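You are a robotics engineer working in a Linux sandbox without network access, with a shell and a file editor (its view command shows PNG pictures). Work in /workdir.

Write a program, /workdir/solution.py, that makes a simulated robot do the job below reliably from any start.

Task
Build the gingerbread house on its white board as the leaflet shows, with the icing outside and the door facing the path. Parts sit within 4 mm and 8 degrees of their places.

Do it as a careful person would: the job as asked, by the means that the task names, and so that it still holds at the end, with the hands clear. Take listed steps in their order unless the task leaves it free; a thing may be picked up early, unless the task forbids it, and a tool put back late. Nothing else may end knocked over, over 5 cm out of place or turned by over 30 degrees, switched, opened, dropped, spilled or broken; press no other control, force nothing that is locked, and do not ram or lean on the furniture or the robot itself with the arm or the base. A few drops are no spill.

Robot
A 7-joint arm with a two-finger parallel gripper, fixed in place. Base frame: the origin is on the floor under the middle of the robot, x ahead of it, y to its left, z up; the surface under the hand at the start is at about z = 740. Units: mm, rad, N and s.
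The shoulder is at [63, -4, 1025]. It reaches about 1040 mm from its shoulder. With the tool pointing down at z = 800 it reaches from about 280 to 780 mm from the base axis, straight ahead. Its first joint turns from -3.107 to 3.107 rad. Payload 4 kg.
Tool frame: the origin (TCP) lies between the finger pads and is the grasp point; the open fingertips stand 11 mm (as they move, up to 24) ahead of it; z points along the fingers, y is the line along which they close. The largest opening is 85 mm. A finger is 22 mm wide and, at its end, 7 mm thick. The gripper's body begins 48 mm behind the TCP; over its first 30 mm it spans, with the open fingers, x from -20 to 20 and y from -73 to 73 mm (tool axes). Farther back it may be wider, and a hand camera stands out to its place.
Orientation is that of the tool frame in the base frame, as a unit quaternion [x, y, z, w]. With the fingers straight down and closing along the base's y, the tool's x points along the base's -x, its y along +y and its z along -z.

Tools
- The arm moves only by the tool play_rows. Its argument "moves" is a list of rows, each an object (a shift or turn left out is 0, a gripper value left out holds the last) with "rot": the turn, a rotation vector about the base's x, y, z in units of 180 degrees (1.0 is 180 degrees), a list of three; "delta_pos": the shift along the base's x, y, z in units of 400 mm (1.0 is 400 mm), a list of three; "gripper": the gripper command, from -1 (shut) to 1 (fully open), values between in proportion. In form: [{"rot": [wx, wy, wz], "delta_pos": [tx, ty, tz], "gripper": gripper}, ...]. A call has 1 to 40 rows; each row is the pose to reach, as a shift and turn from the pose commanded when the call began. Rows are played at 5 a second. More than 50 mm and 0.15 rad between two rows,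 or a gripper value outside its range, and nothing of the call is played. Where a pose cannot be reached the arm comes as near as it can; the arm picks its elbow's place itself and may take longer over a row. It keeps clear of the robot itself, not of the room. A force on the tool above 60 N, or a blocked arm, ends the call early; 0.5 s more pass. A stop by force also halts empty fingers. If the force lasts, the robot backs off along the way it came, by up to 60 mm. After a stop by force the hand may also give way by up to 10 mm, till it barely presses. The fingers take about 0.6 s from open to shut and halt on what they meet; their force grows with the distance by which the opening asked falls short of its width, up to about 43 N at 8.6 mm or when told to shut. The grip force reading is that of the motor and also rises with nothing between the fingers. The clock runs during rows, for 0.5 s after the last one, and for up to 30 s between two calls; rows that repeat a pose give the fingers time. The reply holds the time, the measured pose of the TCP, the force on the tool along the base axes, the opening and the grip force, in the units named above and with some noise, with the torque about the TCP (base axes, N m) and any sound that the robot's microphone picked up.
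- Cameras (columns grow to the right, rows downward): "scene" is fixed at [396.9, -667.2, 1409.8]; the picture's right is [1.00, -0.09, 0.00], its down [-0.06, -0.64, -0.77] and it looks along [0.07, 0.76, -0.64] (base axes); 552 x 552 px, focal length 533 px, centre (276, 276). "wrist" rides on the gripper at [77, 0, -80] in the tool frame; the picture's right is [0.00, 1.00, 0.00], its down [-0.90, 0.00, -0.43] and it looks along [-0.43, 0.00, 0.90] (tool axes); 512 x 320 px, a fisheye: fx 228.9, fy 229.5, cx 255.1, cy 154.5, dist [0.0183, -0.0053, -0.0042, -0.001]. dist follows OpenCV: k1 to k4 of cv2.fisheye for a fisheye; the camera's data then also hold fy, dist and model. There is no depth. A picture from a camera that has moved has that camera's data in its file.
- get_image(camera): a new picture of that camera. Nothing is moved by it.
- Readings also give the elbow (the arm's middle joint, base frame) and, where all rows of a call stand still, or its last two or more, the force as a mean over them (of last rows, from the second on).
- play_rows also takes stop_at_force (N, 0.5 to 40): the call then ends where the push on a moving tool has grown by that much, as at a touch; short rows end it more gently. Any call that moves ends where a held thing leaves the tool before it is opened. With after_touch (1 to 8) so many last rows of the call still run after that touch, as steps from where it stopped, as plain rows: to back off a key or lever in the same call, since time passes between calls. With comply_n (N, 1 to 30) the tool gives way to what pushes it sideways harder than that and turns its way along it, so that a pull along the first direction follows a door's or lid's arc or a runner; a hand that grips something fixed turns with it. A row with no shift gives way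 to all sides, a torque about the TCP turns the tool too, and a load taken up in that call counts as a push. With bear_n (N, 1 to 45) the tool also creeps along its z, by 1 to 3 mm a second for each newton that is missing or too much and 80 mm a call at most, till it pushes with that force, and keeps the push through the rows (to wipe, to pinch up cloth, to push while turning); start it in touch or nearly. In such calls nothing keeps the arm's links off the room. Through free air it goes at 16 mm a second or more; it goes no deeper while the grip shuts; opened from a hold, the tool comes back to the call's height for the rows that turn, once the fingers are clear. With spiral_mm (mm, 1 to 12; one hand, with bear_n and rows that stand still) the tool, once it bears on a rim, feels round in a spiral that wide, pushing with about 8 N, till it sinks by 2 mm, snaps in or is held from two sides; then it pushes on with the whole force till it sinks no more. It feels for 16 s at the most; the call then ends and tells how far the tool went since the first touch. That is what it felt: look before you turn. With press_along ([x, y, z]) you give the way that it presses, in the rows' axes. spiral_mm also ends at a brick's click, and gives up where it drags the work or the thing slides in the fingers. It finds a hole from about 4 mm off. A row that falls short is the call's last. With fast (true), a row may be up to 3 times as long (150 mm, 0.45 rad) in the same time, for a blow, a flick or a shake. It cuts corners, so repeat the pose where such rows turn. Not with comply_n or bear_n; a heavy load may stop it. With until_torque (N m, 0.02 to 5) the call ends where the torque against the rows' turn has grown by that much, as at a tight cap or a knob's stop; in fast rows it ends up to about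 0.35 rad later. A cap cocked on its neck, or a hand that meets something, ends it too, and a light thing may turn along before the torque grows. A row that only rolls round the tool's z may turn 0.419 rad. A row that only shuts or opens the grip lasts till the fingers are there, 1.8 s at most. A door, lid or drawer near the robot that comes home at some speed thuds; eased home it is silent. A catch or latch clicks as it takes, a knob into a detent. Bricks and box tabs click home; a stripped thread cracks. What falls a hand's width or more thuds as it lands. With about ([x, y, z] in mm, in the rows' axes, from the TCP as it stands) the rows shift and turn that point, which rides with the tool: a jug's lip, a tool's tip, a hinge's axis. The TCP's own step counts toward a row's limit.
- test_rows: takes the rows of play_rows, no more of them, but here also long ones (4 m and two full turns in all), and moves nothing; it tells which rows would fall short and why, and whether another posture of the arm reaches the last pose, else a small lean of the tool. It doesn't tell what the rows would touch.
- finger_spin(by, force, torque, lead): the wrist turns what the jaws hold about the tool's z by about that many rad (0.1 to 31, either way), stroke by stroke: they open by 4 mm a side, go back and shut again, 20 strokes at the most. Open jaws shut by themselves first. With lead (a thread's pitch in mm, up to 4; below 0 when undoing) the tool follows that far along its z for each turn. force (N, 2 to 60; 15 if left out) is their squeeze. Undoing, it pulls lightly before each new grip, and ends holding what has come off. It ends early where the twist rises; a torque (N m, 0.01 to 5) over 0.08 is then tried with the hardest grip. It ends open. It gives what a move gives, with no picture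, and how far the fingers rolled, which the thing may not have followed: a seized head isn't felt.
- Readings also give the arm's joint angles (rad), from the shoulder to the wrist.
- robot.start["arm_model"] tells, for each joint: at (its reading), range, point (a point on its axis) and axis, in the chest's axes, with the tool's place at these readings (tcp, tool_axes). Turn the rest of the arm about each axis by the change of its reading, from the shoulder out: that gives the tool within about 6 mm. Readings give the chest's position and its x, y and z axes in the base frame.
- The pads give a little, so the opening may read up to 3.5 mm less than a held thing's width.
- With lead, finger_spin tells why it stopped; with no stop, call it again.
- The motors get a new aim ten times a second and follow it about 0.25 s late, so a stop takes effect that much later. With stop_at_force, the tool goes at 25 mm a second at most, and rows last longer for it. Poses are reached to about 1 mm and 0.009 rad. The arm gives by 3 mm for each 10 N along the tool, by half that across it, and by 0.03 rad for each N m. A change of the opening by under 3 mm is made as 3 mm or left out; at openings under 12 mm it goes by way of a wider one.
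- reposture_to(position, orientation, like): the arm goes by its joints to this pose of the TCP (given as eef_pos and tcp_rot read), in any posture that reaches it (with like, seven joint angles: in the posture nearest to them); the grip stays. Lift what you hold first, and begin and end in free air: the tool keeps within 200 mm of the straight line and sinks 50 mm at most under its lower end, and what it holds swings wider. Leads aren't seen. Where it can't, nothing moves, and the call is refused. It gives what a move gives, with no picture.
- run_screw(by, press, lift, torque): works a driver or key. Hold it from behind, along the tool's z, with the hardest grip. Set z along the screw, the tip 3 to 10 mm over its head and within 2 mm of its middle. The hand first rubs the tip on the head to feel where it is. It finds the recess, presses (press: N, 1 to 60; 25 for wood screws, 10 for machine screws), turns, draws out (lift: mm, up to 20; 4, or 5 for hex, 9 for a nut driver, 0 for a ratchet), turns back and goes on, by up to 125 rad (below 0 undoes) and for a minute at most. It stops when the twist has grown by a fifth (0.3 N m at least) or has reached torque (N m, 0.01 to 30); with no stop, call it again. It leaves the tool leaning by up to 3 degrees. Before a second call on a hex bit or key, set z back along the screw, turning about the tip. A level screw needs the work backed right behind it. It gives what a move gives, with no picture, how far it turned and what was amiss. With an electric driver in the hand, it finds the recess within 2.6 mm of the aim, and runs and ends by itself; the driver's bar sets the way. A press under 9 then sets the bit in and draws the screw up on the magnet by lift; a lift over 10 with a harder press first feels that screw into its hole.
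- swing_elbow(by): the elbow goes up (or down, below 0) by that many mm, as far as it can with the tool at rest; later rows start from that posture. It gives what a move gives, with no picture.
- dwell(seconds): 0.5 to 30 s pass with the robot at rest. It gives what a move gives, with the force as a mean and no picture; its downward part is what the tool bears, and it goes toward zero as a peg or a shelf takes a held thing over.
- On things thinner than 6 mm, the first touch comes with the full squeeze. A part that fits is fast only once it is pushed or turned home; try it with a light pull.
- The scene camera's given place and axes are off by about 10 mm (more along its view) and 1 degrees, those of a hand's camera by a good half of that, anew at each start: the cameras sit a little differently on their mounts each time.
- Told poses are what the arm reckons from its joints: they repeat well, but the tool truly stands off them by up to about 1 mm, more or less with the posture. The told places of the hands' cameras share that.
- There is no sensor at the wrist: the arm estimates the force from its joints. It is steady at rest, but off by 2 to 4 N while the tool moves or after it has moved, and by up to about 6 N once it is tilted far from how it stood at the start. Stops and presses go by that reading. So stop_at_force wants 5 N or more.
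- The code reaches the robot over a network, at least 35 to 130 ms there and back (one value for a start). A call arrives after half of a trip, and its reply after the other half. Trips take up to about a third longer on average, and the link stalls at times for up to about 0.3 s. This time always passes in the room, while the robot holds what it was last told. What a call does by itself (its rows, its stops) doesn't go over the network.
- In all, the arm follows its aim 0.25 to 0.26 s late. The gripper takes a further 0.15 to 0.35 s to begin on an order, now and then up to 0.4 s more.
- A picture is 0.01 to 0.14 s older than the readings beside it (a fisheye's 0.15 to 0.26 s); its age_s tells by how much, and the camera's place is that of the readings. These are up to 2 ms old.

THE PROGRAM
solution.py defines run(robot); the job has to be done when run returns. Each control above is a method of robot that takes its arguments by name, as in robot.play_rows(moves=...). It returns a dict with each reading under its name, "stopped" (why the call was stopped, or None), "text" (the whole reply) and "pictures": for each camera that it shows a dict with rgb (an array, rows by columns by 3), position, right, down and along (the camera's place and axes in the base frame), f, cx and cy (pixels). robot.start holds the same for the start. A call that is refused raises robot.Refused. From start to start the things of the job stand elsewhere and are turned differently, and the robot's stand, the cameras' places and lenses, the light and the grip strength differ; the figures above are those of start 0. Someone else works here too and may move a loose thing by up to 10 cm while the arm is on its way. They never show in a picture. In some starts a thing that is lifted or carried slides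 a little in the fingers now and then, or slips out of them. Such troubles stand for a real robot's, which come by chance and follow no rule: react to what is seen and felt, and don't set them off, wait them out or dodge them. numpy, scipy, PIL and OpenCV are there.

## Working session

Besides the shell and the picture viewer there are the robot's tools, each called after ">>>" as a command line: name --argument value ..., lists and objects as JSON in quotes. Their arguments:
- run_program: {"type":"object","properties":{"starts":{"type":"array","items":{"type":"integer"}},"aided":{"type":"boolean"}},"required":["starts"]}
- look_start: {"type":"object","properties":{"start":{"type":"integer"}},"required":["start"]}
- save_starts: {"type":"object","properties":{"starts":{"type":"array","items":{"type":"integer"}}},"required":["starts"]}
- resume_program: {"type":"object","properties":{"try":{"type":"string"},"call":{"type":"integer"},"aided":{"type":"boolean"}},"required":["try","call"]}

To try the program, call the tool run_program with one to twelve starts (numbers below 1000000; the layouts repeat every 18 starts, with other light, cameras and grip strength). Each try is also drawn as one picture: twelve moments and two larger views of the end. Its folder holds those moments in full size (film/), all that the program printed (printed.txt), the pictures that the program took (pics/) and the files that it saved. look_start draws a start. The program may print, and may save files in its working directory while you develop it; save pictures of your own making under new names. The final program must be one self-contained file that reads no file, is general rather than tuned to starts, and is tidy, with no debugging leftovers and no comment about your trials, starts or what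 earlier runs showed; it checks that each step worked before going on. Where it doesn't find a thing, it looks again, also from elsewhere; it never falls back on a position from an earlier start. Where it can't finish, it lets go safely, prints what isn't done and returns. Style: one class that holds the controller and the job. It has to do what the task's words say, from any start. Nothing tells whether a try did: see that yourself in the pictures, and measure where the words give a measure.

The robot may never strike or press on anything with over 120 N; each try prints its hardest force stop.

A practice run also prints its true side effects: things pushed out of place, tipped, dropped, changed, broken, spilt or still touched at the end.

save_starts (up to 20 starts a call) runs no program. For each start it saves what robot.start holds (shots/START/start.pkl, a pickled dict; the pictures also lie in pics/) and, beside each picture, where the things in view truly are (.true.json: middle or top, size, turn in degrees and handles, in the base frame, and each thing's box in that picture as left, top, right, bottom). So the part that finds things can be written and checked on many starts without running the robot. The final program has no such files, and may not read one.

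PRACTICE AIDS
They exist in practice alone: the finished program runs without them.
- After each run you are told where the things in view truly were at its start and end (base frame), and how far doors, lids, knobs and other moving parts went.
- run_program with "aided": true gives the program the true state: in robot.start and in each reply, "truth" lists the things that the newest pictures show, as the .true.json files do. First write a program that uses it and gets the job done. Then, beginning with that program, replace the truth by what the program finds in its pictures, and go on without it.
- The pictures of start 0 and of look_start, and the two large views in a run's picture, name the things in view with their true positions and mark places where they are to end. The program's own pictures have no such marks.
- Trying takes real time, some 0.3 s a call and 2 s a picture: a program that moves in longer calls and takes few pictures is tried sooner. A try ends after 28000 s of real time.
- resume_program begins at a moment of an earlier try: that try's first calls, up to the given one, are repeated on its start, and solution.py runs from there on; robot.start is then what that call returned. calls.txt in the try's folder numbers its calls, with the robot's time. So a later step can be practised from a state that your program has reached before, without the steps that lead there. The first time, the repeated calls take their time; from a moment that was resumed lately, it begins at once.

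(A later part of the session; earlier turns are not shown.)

```bash
cd /workdir && ls && cat sabotage.json; wc -l ginger.py old/solution_058.py; diff ginger.py old/ginger_v19.py
```

```text
__pycache__
addcase.py
ba.py
blocked_gable.pkl
blocked_tree.pkl
cmp
cols.pkl
dbg.py
dev.py
dev_wrapper.py
e1.py
e10.py
e11.py
e12.py
e13.py
e14.py
e15.py
e16.py
e17.py
e18.py
e19.py
e2.py
e20.py
e3.py
e4.py
e5.py
e6.py
e7.py
e70.py
e8.py
e9.py
ed.py
endv.py
ev.py
ev2.py
exp.json
exp1.py
explib.py
fallen
final.py
ginger.py
he14.npy
hook_letgo.py
judge.py
lay.py
leaf.pkl
mkfinal.py
o1.txt
o2.txt
old
pics
plantest.py
probe.py
probe_state.py
prof
replay.py
replay1.pkl
replay2.pkl
replay3.pkl
replay4.pkl
replay89.py
resume.json
runs
sabotage.json
sh.py
sheet.py
shots
show.py
sl.sh
slides.py
solution.py
start0
state89.pkl
states.pkl
summ.py
t10.py
t11.py
t12.py
t13.py
t14.py
t15.py
t16.py
t20.pkl
t20.py
t21.py
t22.py
t23.py
t30.py
t31.py
t32.py
t32_a.pkl
t32_b.pkl
t32a.txt
t33.py
t34.py
t35.py
t40.py
t41.py
t42.py
t43.py
t44.py
t50.py
t51.py
t52.py
t53.py
t54.py
t55.py
t56.py
t57.py
t58.py
t58_new.txt
t58_new2.txt
t58_old.txt
t59.py
t60.py
t61.py
t62.py
t63.py
t64.py
t65.py
t66.py
t67.py
t68.py
t69.py
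t70.py
t71.py
t72.py
t73.py
t74.py
t75.py
t76.py
t77.py
t80.py
t81.py
t82.py
truth.py
v
v8794.png
v89.png
v89b.png
vis.py
{"kinds":["stick"],"fly":9,"steps":["stick"],"until":"stick"}
  1786 ginger.py
  1744 old/solution_058.py
  3530 total
776c776
<             return np.r_[0.5 + 6 * np.sqrt(1.001 - up ** 2), (0.2 if thing.sided else 2) + 5 * up]
---
>             return np.r_[0.5 + 6 * np.sqrt(1.001 - up ** 2), 0.2 + 5 * up]
823c823,825
<         return share > 0.5 and share + likeness > 1.1 and coloured
---
>         if share > 0.5 and share + likeness > 1.1 and coloured:
>             part.lost = None
>         return part.lost is None
1157c1159
<         """A clear way to a tool pose, high enough for things that get moved: up, across and down, or else None."""
---
>         """A clear way to a tool pose, high enough for things that get moved: across, and then down."""
1169,1172c1171,1174
<         def lifts(tool, aside):
<             found = [tool]
<             for lifted in (raised(pose(*aside) @ tool, height) for height in range(30, 241, 30)):
<                 if arm_joints(lifted) is None or not clear(straight(found[-1], lifted, 10), 3, 0):
---
>         def lifts(tool):
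>             found = []
>             for lifted in [tool] + [raised(tool, height) for height in range(30, 241, 30)]:
>                 if found and (arm_joints(lifted) is None or not clear(straight(found[-1], lifted, 10), 3, 0)):
1178,1182c1180,1182
<         for asides in ([(0, 0)], [(0, 0)] + arc(0, 0, 20, end=315, count=8)):
<             columns = (max((lifts(tool, aside) for aside in asides), key=lambda column: len(column[:5]))
<                        for tool in (start, goal))
<             pairs = sorted(itertools.product(*columns), key=lambda pair: pair[0][0] + pair[1][0])
<             for margin, drawn_in, ((_, up), (_, down)) in itertools.product((22, 10), (0, 0.4, 0.8), pairs):
---
>         pairs = sorted(itertools.product(lifts(start), lifts(goal)), key=lambda pair: pair[0][0] + pair[1][0])
>         for margin, drawn_in in itertools.product((22, 10), (0, 0.4, 0.8)):
>             for (_, up), (_, down) in pairs:
1539,1541c1539
<         if self.check(part.parent or part) and (part.parent is None or self.present(part)):
<             part.lost = None
<         else:
---
>         if not (self.check(part.parent or part) and (part.parent is None or self.present(part))):
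1544,1553d1541
<     def seated(self, part):
<         """Tells whether a part is at its seat; it takes two views from different sides to be sure of that."""
<         def shown(roll):
<             if not (self.viewpoint(self.where(part)[:2, 3], 280, roll, part) and self.check(part.parent)):
<                 self.picture = self.find(part.parent)
<             return self.present(part)
< 
<         roll = self.reply["joint angles"][6]
<         return shown(roll) and any(shown(roll - np.copysign(turn, roll)) for turn in (1.6, 3.1))
< 
1559,1561c1547,1551
<             if part.parent and self.seated(part):
<                 part.lost = None
<                 return
---
>             if part.parent:
>                 if not (self.viewpoint(self.where(part)[:2, 3], 280, subject=part) and self.check(holder)):
>                     self.picture = self.find(holder)
>                 if self.present(part):
>                     return
```

```bash
cd /workdir && sed -n 1,420p ginger.py
```

```text
"""Builds the gingerbread house of the leaflet on its slotted board."""
import contextlib
import functools
import itertools
from types import SimpleNamespace

import cv2
import numpy as np
from scipy.ndimage import gaussian_filter1d
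from scipy.spatial import ConvexHull
from scipy.spatial.transform import Rotation

TABLE = 740.0
VERTICAL = np.array([0.0, 0.0, 1.0])
SHOULDER = np.array([60.0, 0.0, 1025.0])
UPPER_ARM, FOREARM, HAND = 420.7, 314.5, 309.5
FINGERTIP, LIFT, PINCH = 24.0, 28.0, 32.0
ROOMY, TIGHT = 5.0, 0.3
SHORTEST_SPAN, LONGEST_SPAN, FULL_SPAN = 265.0, 727.0, 734.5
PLAIN, WHITE, GINGER, WOOD, RED, GREEN, DARK, INK, BRIGHT, HIDDEN = range(10)
TINTS = np.array([[0.92, 0.92, 0.92], [1.0, 1.0, 1.0], [0.7, 0.42, 0.22], [1.05, 0.87, 0.6], [0.7, 0.2, 0.25],
                  [0.2, 0.4, 0.2], [0.3, 0.3, 0.3], [0.5, 0.35, 0.3], [1.12, 1.15, 1.17], [0.2, 0.2, 0.2]])
SURVEY = [(600, 70), (600, -230), (560, 380)]
ASTRAY = [2, 0, 2, 0, 3, 0]
FLAT_SLIDE = np.array([1, 0, 1, 0, 1, 0])
SPREADS = {"roof": [8, 8, 4, 3, 3, 5], "chimney": [8, 8, 0.05, 0.1, 0.1, 5]}
SURE = {"board": 0.6, "rack": 0.7, "tray": 0.6, "leaflet": 0.45}


def pose(x=0.0, y=0.0, z=0.0, roll=0.0, pitch=0.0, yaw=0.0):
    """A 4x4 pose from millimetres and degrees about the fixed x, y and z axes."""
    result = np.eye(4)
    result[:3, :3] = Rotation.from_euler("xyz", [roll, pitch, yaw], degrees=True).as_matrix()
    result[:3, 3] = x, y, z
    return result


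def nudge(step):
    """A 4x4 pose from a shift and a rotation vector."""
    result = pose(*step[:3])
    result[:3, :3] = Rotation.from_rotvec(step[3:]).as_matrix()
    return result


def offset(start, end):
    """The shift and rotation vector from one pose to another, in the first one's axes."""
    change = np.linalg.inv(start) @ end
    return np.r_[change[:3, 3], Rotation.from_matrix(change[:3, :3]).as_rotvec()]


def placed(frame, points):
    return points @ frame[:3, :3].T + frame[:3, 3]


def way_up(frame):
    """The way in which a part comes off its seat: along its own z, or straight up if it lies."""
    return frame[:3, 2] if frame[2, 2] > 0.7 else VERTICAL


def above(frame, height):
    return pose(*way_up(frame) * height) @ frame


def rise(seat, frame):
    return (frame - seat)[:3, 3] @ way_up(seat)


def levelled(frame, height):
    return pose(*frame[:2, 3], height, yaw=np.degrees(np.arctan2(frame[1, 0], frame[0, 0])))


def resting(body, turn, height):
    """The pose of a shape that is turned in some way, with its middle over the origin and its underside at a height."""
    return pose(*-placed(turn, body.centre)[:2], height - placed(turn, body.corners)[:, 2].min()) @ turn


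def unit(vectors):
    return vectors / (np.linalg.norm(vectors, axis=-1, keepdims=True) + 1e-12)


def box(xs, ys, zs):
    return list(itertools.product(xs, ys, zs))


def upright(outline, ys=(-3.5, 3.5)):
    return [(x, y, z) for x, z in outline for y in ys]


def level(outline, zs):
    return [(x, y, z) for x, y in outline for z in zs]


def arc(x, y, radius, start=0, end=360, count=13, squash=1.0):
    angles = np.radians(np.linspace(start, end, count))
    return list(zip(x + radius * np.cos(angles), y + squash * radius * np.sin(angles)))


def turned(profile, count=17):
    return [point for radius, z in profile for point in level(arc(0, 0, radius, count=count), [z])]


def mirrored(outline):
    return outline + [(-x, z) for x, z in reversed(outline)]


def dots_along(corners, spacing):
    """Evenly spread points on a polyline, with their tangents."""
    rows = []
    for start, end in zip(np.array(corners[:-1], float), np.array(corners[1:], float)):
        count = max(1, round(np.linalg.norm(end - start) / spacing))
        rows += [np.r_[start + (end - start) * (k + 0.5) / count, unit(end - start)] for k in range(count)]
    return rows


def shape(pieces, icing=(), spacing=4.0):
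    """A body of convex coloured pieces: its planes, surface points, edges and icing lines."""
    planes, cloud, edges, skins = [], [], [], {}
    for colour, corners in pieces:
        hull = ConvexHull(np.array(corners, float))
        planes.append(np.unique(hull.equations.round(5) + 0.0, axis=0))
        for face, (triangle, others) in enumerate(zip(hull.simplices, hull.neighbors)):
            points = hull.points[triangle]
            count = int(np.linalg.norm(points - np.roll(points, 1, 0), axis=1).max() / spacing) + 1
            shares = np.array([(i, j, count - i - j) for i in range(count + 1) for j in range(count + 1 - i)])
            cloud += list(shares @ points / count)
            area = np.linalg.norm(np.cross(points[1] - points[0], points[2] - points[0]))
            skins.setdefault(colour, []).append((area, points))
            for k, other in enumerate(others):
                if other > face and hull.equations[face, :3] @ hull.equations[other, :3] < 0.999:
                    edges += dots_along(np.delete(points, k, 0), spacing)
    cloud, edges = np.array(cloud), np.array(edges)
    cloud = cloud[np.unique((cloud / [spacing, spacing, spacing]).round(), axis=0, return_index=True)[1]]
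    edges = edges[np.unique(edges[:, :3].round(), axis=0, return_index=True)[1]]
    corners = np.vstack([corners for _, corners in pieces])
    centre = (corners.min(0) + corners.max(0)) / 2
    counts = [len(group) for group in planes]
    chance, probes = np.random.default_rng(0), []
    for areas, triangles in (map(np.array, zip(*skin)) for skin in skins.values()):
        chosen = triangles[chance.choice(len(areas), 70, p=areas / areas.sum())]
        probes.append(np.einsum("nk,nkj->nj", chance.dirichlet([1, 1, 1], 70), chosen))
    tinted = dict(zip(skins, probes)).get(GINGER, probes[0])
    rim = edges[chance.choice(len(edges), 120), :3]
    probes.append(rim + 8 * unit((rim - centre) / np.ptp(corners, axis=0)))
    return SimpleNamespace(
        planes=np.vstack(planes), owner=np.repeat(np.arange(len(counts)), counts),
        starts=np.cumsum([0] + counts[:-1]), colours=np.array([colour for colour, _ in pieces]),
        corners=corners, cloud=np.vstack([cloud, corners]), edges=edges, probes=np.vstack(probes), tinted=tinted,
        icing=np.array([dot for line in icing for dot in dots_along(line, spacing)]).reshape(-1, 6),
        centre=centre, radius=np.linalg.norm(corners - centre, axis=1).max())


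def tab(half):
    return GINGER, box((-half, half), (-3.5, 3.5), (0, -8)) + box((2 - half, half - 2), (-1.5, 1.5), [-10])


def piped(outline):
    return upright(outline, [-3.9])


def gable_shape(door):
    pieces = [(GINGER, upright(mirrored([(55, 0), (55, 65), (0, 111.15)]))), tab(30)]
    peg = upright([(28.3, 0), (28.3, 9), (30.7, 12), (41.9, 12), (44.3, 9), (44.3, 0)])
    pieces += [(GINGER, placed(pose(z=111.15, pitch=40, yaw=yaw), np.array(peg))) for yaw in (0, 180)]
    icing = [piped(mirrored([(51, 3), (51, 62.5), (0.01, 105.5)]))]
    if door:
        doorway = [(15.5, 2)] + arc(0, 35.2, 15.5, 0, 180, 9) + [(-15.5, 2)]
        return shape(pieces + [(RED, upright(doorway, (-3.7, -3)))], icing + [piped(doorway)])
    frame = mirrored([(0.01, 37.5), (14, 37.5), (14, 65.5), (0.01, 65.5)])
    return shape(pieces + [(HIDDEN, box((-12, 12), (-3.6, 3.6), (40, 64)))], icing + [piped(frame)])


def wall_shape():
    windows = [(WHITE, box((x - 12.5, x + 12.5), (-4, -3), (16.5, 41.5))) for x in (-22.5, 22.5)]
    scallops = [piped(arc(x, 58, 7.5, 200, 340, 5)) for x in np.arange(-37.5, 38, 15)]
    return shape([(GINGER, box((-49, 49), (-3.5, 3.5), (0, 63))), tab(24)] + windows, scallops)


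def tree_shape():
    tiers = [mirrored(side) for side in ([(22, 0), (9.4, 23)], [(18, 23), (7, 44)], [(13, 44), (0, 66)])]
    painted = [mirrored(side)
               for side in ([(19.4, 1.5), (7.9, 23.3)], [(15.7, 23.3), (5.7, 43.7)], [(11.2, 43.7), (0, 64.5)])]
    return shape([(GINGER, upright(tier)) for tier in tiers] + [tab(8)]
                 + [(GREEN, upright(tier, (-3.55, 3.55))) for tier in painted], spacing=3)


def roof_shape():
    pieces = [(GINGER, box(xs, (-44, top), (0, 7)))
              for xs, top in (((-70, -9.8), 43.6), ((-9.8, 9.8), 35.5), ((9.8, 70), 43.6))]
    pieces += [(DARK, box((x - 4.6, x + 4.6), (-1.15, 16.65), (-0.1, 7.1))) for x in (-53.5, 53.5)]
    pieces.append((RED, turned([(9.2, 7), (9.2, 15), (8, 19.5), (4.6, 23), (0.5, 24)])))
    rows = {31: np.arange(-60, 61, 15), 13.6: (-37.5, -22.5, 22.5, 37.5), -3.4: (-30, -15, 15, 30),
            -16.6: np.arange(-52.5, 53, 15), -30.6: np.arange(-60, 61, 15)}
    return shape(pieces, [level(arc(x, y, 7.5, 205, 335, 4), [7.4]) for y, xs in rows.items() for x in xs])


def chimney_shape():
    pieces = [(WHITE, box((-17.6, 17.6), (-9.1, 9.1), (50.7, 54.6))),
              (GINGER, box((-17, 17), (-8, 8), (20.5, 50.5))),
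              (GINGER, upright(mirrored([(4, 0), (6, 2), (6, 20.5)]), (-8, 8)))]
    pieces += [(GINGER, upright([(6 * s, 20.5), (17 * s, 11.5), (17 * s, 20.5)], (-8, 8))) for s in (-1, 1)]
    return shape(pieces, [upright([(-15, z), (15, z)], [y]) for z in (30, 40) for y in (-8.4, 8.4)], spacing=3)


def stick_shape():
    ball = turned(arc(0, 61.5, 8.5, -80, 80, 7))
    return shape([(RED, ball), (WHITE, turned([(3.5, 0), (5, 1.5), (5, 55)]))], spacing=3)


def board_shape():
    slots = [(0, 71.3, 30.5, 3.9), (0, -35.3, 30.5, 3.9), (51.4, 18, 3.9, 24.6), (-51.4, 18, 3.9, 24.6),
             (98.6, -54.7, 8.5, 3.9), (-98.6, -54.7, 8.5, 3.9)]
    pieces = [(BRIGHT, box((-130, 130), (-100, 100), (-20, 0))),
              (RED, box((-130.3, 130.3), (-100.3, 100.3), (-16, -4)))]
    pieces += [(DARK, box((x - a, x + a), (y - b, y + b), (-1, 0.05))) for x, y, a, b in slots]
    pieces += [(DARK, level(arc(x, -79.7, 5.35), (-1, 0.05))) for x in (-35.9, 35.9)]
    pieces += [(GINGER, level(arc(0, y, 11, count=17, squash=0.67), (-0.2, 0.3))) for y in (-53, -71, -89)]
    return shape(pieces, spacing=6)


def fingertip(gap):
    """How far the fingertips stand ahead of the TCP at an opening."""
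    return FINGERTIP - 57 * (1 - np.sqrt(1 - ((gap / 2 - 5) / 57) ** 2))


def hand_shape(gap, fingers_only=False):
    """The gripper at an opening, with its camera and the wrist, in tool axes."""
    half, tip = gap / 2, fingertip(gap)
    pieces = [box((-20, 20), (-75, 75), (-78, -48)),
              box((-38, 38), (-45, 45), [-100]) + box((-22, 22), (-70, 70), [-78]),
              turned([(47, -100), (47, -HAND - 46)], 9),
              box((66, 102), (-14, 14), (-120, -80)) + box([38], (-14, 14), (-132, -103)),
              box((-57, -30), (-20, 20), (-128, -84)), box((0, 83), (-47, 47), (-166, -138))]
    for s in (-1, 1):
        pieces.append(box((-11, 11), (s * half, s * (half + 7)), (tip, tip - 37.5))
                      + box((-11, 11), [s * (half + 14)], (tip - 6.5, tip - 37.5)))
        pieces.append(box((-14, 14), (s * (half + 2), s * (half + 15)), [tip - 28])
                      + box((-20, 20), (s * (half + 4), s * (half + 37 - 0.13 * gap)), [tip - 44])
                      + box((-20, 20), (s * 8, s * (64 + 0.13 * gap)), [-65]))
    return shape([(HIDDEN, piece) for piece in (pieces[:1] + pieces[6:] if fingers_only else pieces)], spacing=40)


def cast(body, origin, rays):
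    """Where rays first meet a shape: distance, colour and surface normal, all in the shape's axes."""
    distance, colour, normal = np.full(len(rays), np.inf), np.zeros(len(rays), int), np.zeros((len(rays), 3))
    middle = body.centre - origin
    close = np.flatnonzero(middle @ middle - (unit(rays) @ middle) ** 2 < body.radius ** 2 + 1)
    slope = rays[close] @ body.planes[:, :3].T + 1e-12
    reach = -(body.planes[:, :3] @ origin + body.planes[:, 3]) / slope
    inward = np.where(slope < 0, reach, -np.inf)
    enter = np.maximum.reduceat(inward, body.starts, axis=1)
    leave = np.minimum.reduceat(np.where(slope > 0, reach, np.inf), body.starts, axis=1)
    enter[(enter > leave) | (enter < 0)] = np.inf
    piece = enter.argmin(1)
    distance[close], colour[close] = enter.min(1), body.colours[piece]
    normal[close] = body.planes[np.where(body.owner == piece[:, None], inward, -np.inf).argmax(1), :3]
    return distance, colour, normal


def leaflet_shape():
    """The leaflet leans back from its lower edge; its brown pictures tell where it stands."""
    pictures = [(96, 52, 25, 24), (-95, 58, 24, 22), (-40, 235, 10, 11), (55, 232, 17, 12), (147, 232, 19, 14),
                (-147, 138, 17, 16), (-50, 112, 25, 10), (50, 137, 19, 16), (150, 137, 19, 16)]
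    pieces = [(WHITE, box((-210, 210), (0, 3), (0, 297)))]
    pieces += [(INK, box((x - a, x + a), (-0.3, 1), (z - b, z + b))) for x, z, a, b in pictures]
    return shape([(colour, placed(pose(roll=-27), np.array(corners))) for colour, corners in pieces], spacing=12)


def rack_shape(half_width):
    return shape([(WOOD, box((-half_width, half_width), (-150, 150), (-16, 0)))], spacing=8)


def gap_to(body, points):
    """How near the points come to a shape, negative if one is inside."""
    low, high = body.corners.min(0) - 40, body.corners.max(0) + 40
    points = points[((points > low) & (points < high)).all(1)]
    sides = points @ body.planes[:, :3].T + body.planes[:, 3]
    return np.maximum.reduceat(sides, body.starts, axis=1).min(initial=40.0)


def wrist_of(tool):
    return tool[:3, 3] - HAND * tool[:3, 2] - SHOULDER


def arm_joints(tool):
    """Joint angles for a tool pose with the elbow up, or None where the arm can't get there."""
    wrist = wrist_of(tool)
    span = np.linalg.norm(wrist)
    if not SHORTEST_SPAN < span < FULL_SPAN:
        return None
    elbow = np.arccos((span ** 2 - UPPER_ARM ** 2 - FOREARM ** 2) / (2 * UPPER_ARM * FOREARM))
    turn = np.arctan2(wrist[1], wrist[0])
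    lean = np.arccos(wrist[2] / span) - np.arcsin(FOREARM * np.sin(elbow) / span)
    rest = Rotation.from_euler("ZY", [turn, lean + elbow]).as_matrix().T @ tool[:3, :3] * [-1, -1, 1]
    joints = np.array([turn, lean, 0, elbow, -np.arctan2(rest[1, 2], rest[0, 2]), np.arccos(rest[2, 2]),
                       -np.arctan2(rest[2, 1], -rest[2, 0])])
    return joints if abs(turn) < 1.6 and abs(joints[4]) < 2.8 and joints[5] < 2.04 else None


def tool_poses(joints):
    """The tool's poses for rows of joint angles."""
    upper = Rotation.from_euler("ZY", joints[:, :2])
    lower = upper * Rotation.from_euler("ZY", joints[:, 2:4] * [-1, 1])
    axes = (lower * Rotation.from_euler("ZYZ", joints[:, 4:] * [-1, 1, -1])).as_matrix() * [-1, -1, 1]
    poses = np.tile(np.eye(4), (len(joints), 1, 1))
    poses[:, :3, :3] = axes
    poses[:, :3, 3] = (SHOULDER + upper.apply([0, 0, UPPER_ARM]) + lower.apply([0, 0, FOREARM])
                       + HAND * axes[:, :, 2])
    return poses


def strain(tool):
    """How awkward a tool pose is for the arm: 0 is easy, infinite is out of reach."""
    joints = arm_joints(tool)
    if (joints is None or np.linalg.norm(wrist_of(tool)) > LONGEST_SPAN
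            or abs(joints[4]) > 2.3 or not 0.15 < joints[5] < 1.98 or abs(joints[6]) > 2.85):
        return np.inf
    excess = [0.75 - joints[3], joints[3] - 2.2, joints[5] - 1.75, 0.5 - joints[5], abs(joints[6]) - 2.5]
    return 60 * np.maximum(excess, 0).sum()


def straight(start, end, step, turn=6.3):
    """Poses on the straight way from one pose to another, some mm or degrees apart, the first one left out."""
    change = offset(start, end)
    count = int(max(np.linalg.norm(change[:3]) / step, np.degrees(np.linalg.norm(change[3:])) / turn)) + 1
    return [start @ nudge(change * k / count) for k in range(1, count + 1)]


def swing(stations, fineness=1):
    """Poses on the way through these joint angles, a row apart or some times finer."""
    poses = []
    for start, end in zip(stations[:-1], stations[1:]):
        rough = tool_poses(np.linspace(start, end, 9))
        steps = np.array([offset(a, b) for a, b in zip(rough[:-1], rough[1:])])
        count = int(8 * max(np.linalg.norm(steps[:, :3], axis=1).max() / 32,
                            np.linalg.norm(steps[:, 3:], axis=1).max() / 0.12)) + 1
        poses += list(tool_poses(np.linspace(start, end, count * fineness + 1)[1:]))
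        poses.append(poses[-1])
    return poses


def raised(tool, height):
    """A tool pose lifted by some height, and pointed outward where the arm would be too short for that."""
    lifted = pose(z=height) @ tool
    outward = Rotation.from_rotvec(unit(np.cross(wrist_of(tool), VERTICAL)) * np.radians(0.5)).as_matrix()
    for _ in range(80):
        joints = arm_joints(lifted)
        if np.linalg.norm(wrist_of(lifted)) > LONGEST_SPAN or (joints is not None and joints[5] > 1.95):
            lifted[:3, :3] = outward @ lifted[:3, :3]
    return lifted


def ramp(values, low, high):
    return np.clip((values - low) / (high - low), 0, 1)


def likenesses(rgb):
    """For each pixel of a white-balanced picture, how much it looks like each of the colours."""
    red, green, blue = np.moveaxis(np.log(cv2.GaussianBlur(rgb, (0, 0), 0.7) + 0.03), 2, 0)
    hue, strength = np.degrees(np.arctan2(green - blue, red - green)), np.hypot(red - green, green - blue)
    maps = np.zeros(rgb.shape[:2] + (HIDDEN + 1,), np.float32)
    tinted, grey = ramp(strength, 0.1, 0.25), ramp(strength, 0.3, 0.15)
    woody = ramp(hue, 49, 54) * ramp(strength, 0.68, 0.55)
    maps[..., WOOD] = tinted * woody * ramp(hue, 80, 70)
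    maps[..., GINGER] = tinted * (1 - woody) * ramp(hue, 20, 32) * ramp(hue, 70, 60) * ramp(red, -1.2, -0.7)
    maps[..., RED] = ramp(strength, 0.15, 0.4) * ramp(np.abs(hue), 30, 18)
    maps[..., GREEN] = tinted * ramp(hue, 68, 85)
    maps[..., WHITE] = grey * ramp(green, -0.6, -0.2)
    maps[..., BRIGHT] = maps[..., WHITE] * (0.6 + 0.4 * ramp(green, 0.0, 0.12))
    maps[..., DARK] = ramp(cv2.morphologyEx(green, cv2.MORPH_BLACKHAT, np.ones((17, 17))), 0.15, 0.6)
    maps[..., INK] = ramp(green, -0.1, -0.5) * ramp(strength, 0.04, 0.15)
    return maps


def project(picture, points):
    """Pixels of points in the base frame; far outside the picture for those that the lens doesn't see."""
    local = placed(np.linalg.inv(picture.told @ picture.eye.local), points)
    side = np.hypot(local[..., 0], local[..., 1]) + 1e-9
    angle = np.arctan2(side, local[..., 2])
    if picture.dist is None:
        radius = np.tan(np.minimum(angle, 1.4))
    else:
        radius = np.where(angle > 1.3, 9, angle * np.polyval(picture.dist, angle ** 2))
    return local[..., :2] * (radius / side)[..., None] * picture.focal + picture.centre


def sight(picture, pixels):
    """The camera's place and the rays through some pixels, in the base frame."""
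    flat = (pixels - picture.centre) / picture.focal
    radius = np.linalg.norm(flat, axis=1)
    angle = np.arctan(radius)
    for _ in range(0 if picture.dist is None else 4):
        angle = radius / np.polyval(picture.dist, np.minimum(angle, 1.4) ** 2)
    frame = picture.told @ picture.eye.local
    return frame[:3, 3], np.c_[unit(flat) * np.sin(angle)[:, None], np.cos(angle)] @ frame[:3, :3].T


def in_view(picture, pixels, border=3):
    inside = ((pixels >= border) & (pixels <= np.array(picture.rgb.shape[1::-1]) - 1 - border)).all(-1)
    return inside & (picture.dist is None or np.linalg.norm(pixels - picture.centre, axis=-1) < 243)


def sampled(image, pixels):
    """An image's values at a table of pixels."""
    return cv2.remap(image, pixels.astype(np.float32), None, cv2.INTER_CUBIC, borderMode=cv2.BORDER_REPLICATE)


def edge_frames(middle, half_length, half_width):
    """Frames on the edges of a plate round its middle: x along the edge, y into the plate."""
    halves = half_length, half_width
    return [middle @ pose(yaw=90 * k) @ pose(share * halves[k % 2], -halves[1 - k % 2])
            for k in range(4) for share in (-0.72, -0.33, 0.33, 0.72)]


def near(first, second, distance, angle):
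    change = offset(first, second)
    return np.linalg.norm(change[:3]) < distance and np.linalg.norm(change[3:]) < np.radians(angle)


DOWN = pose(pitch=180)
CAMERA = pose(77, 0, -80, roll=-25.48, yaw=90)
```

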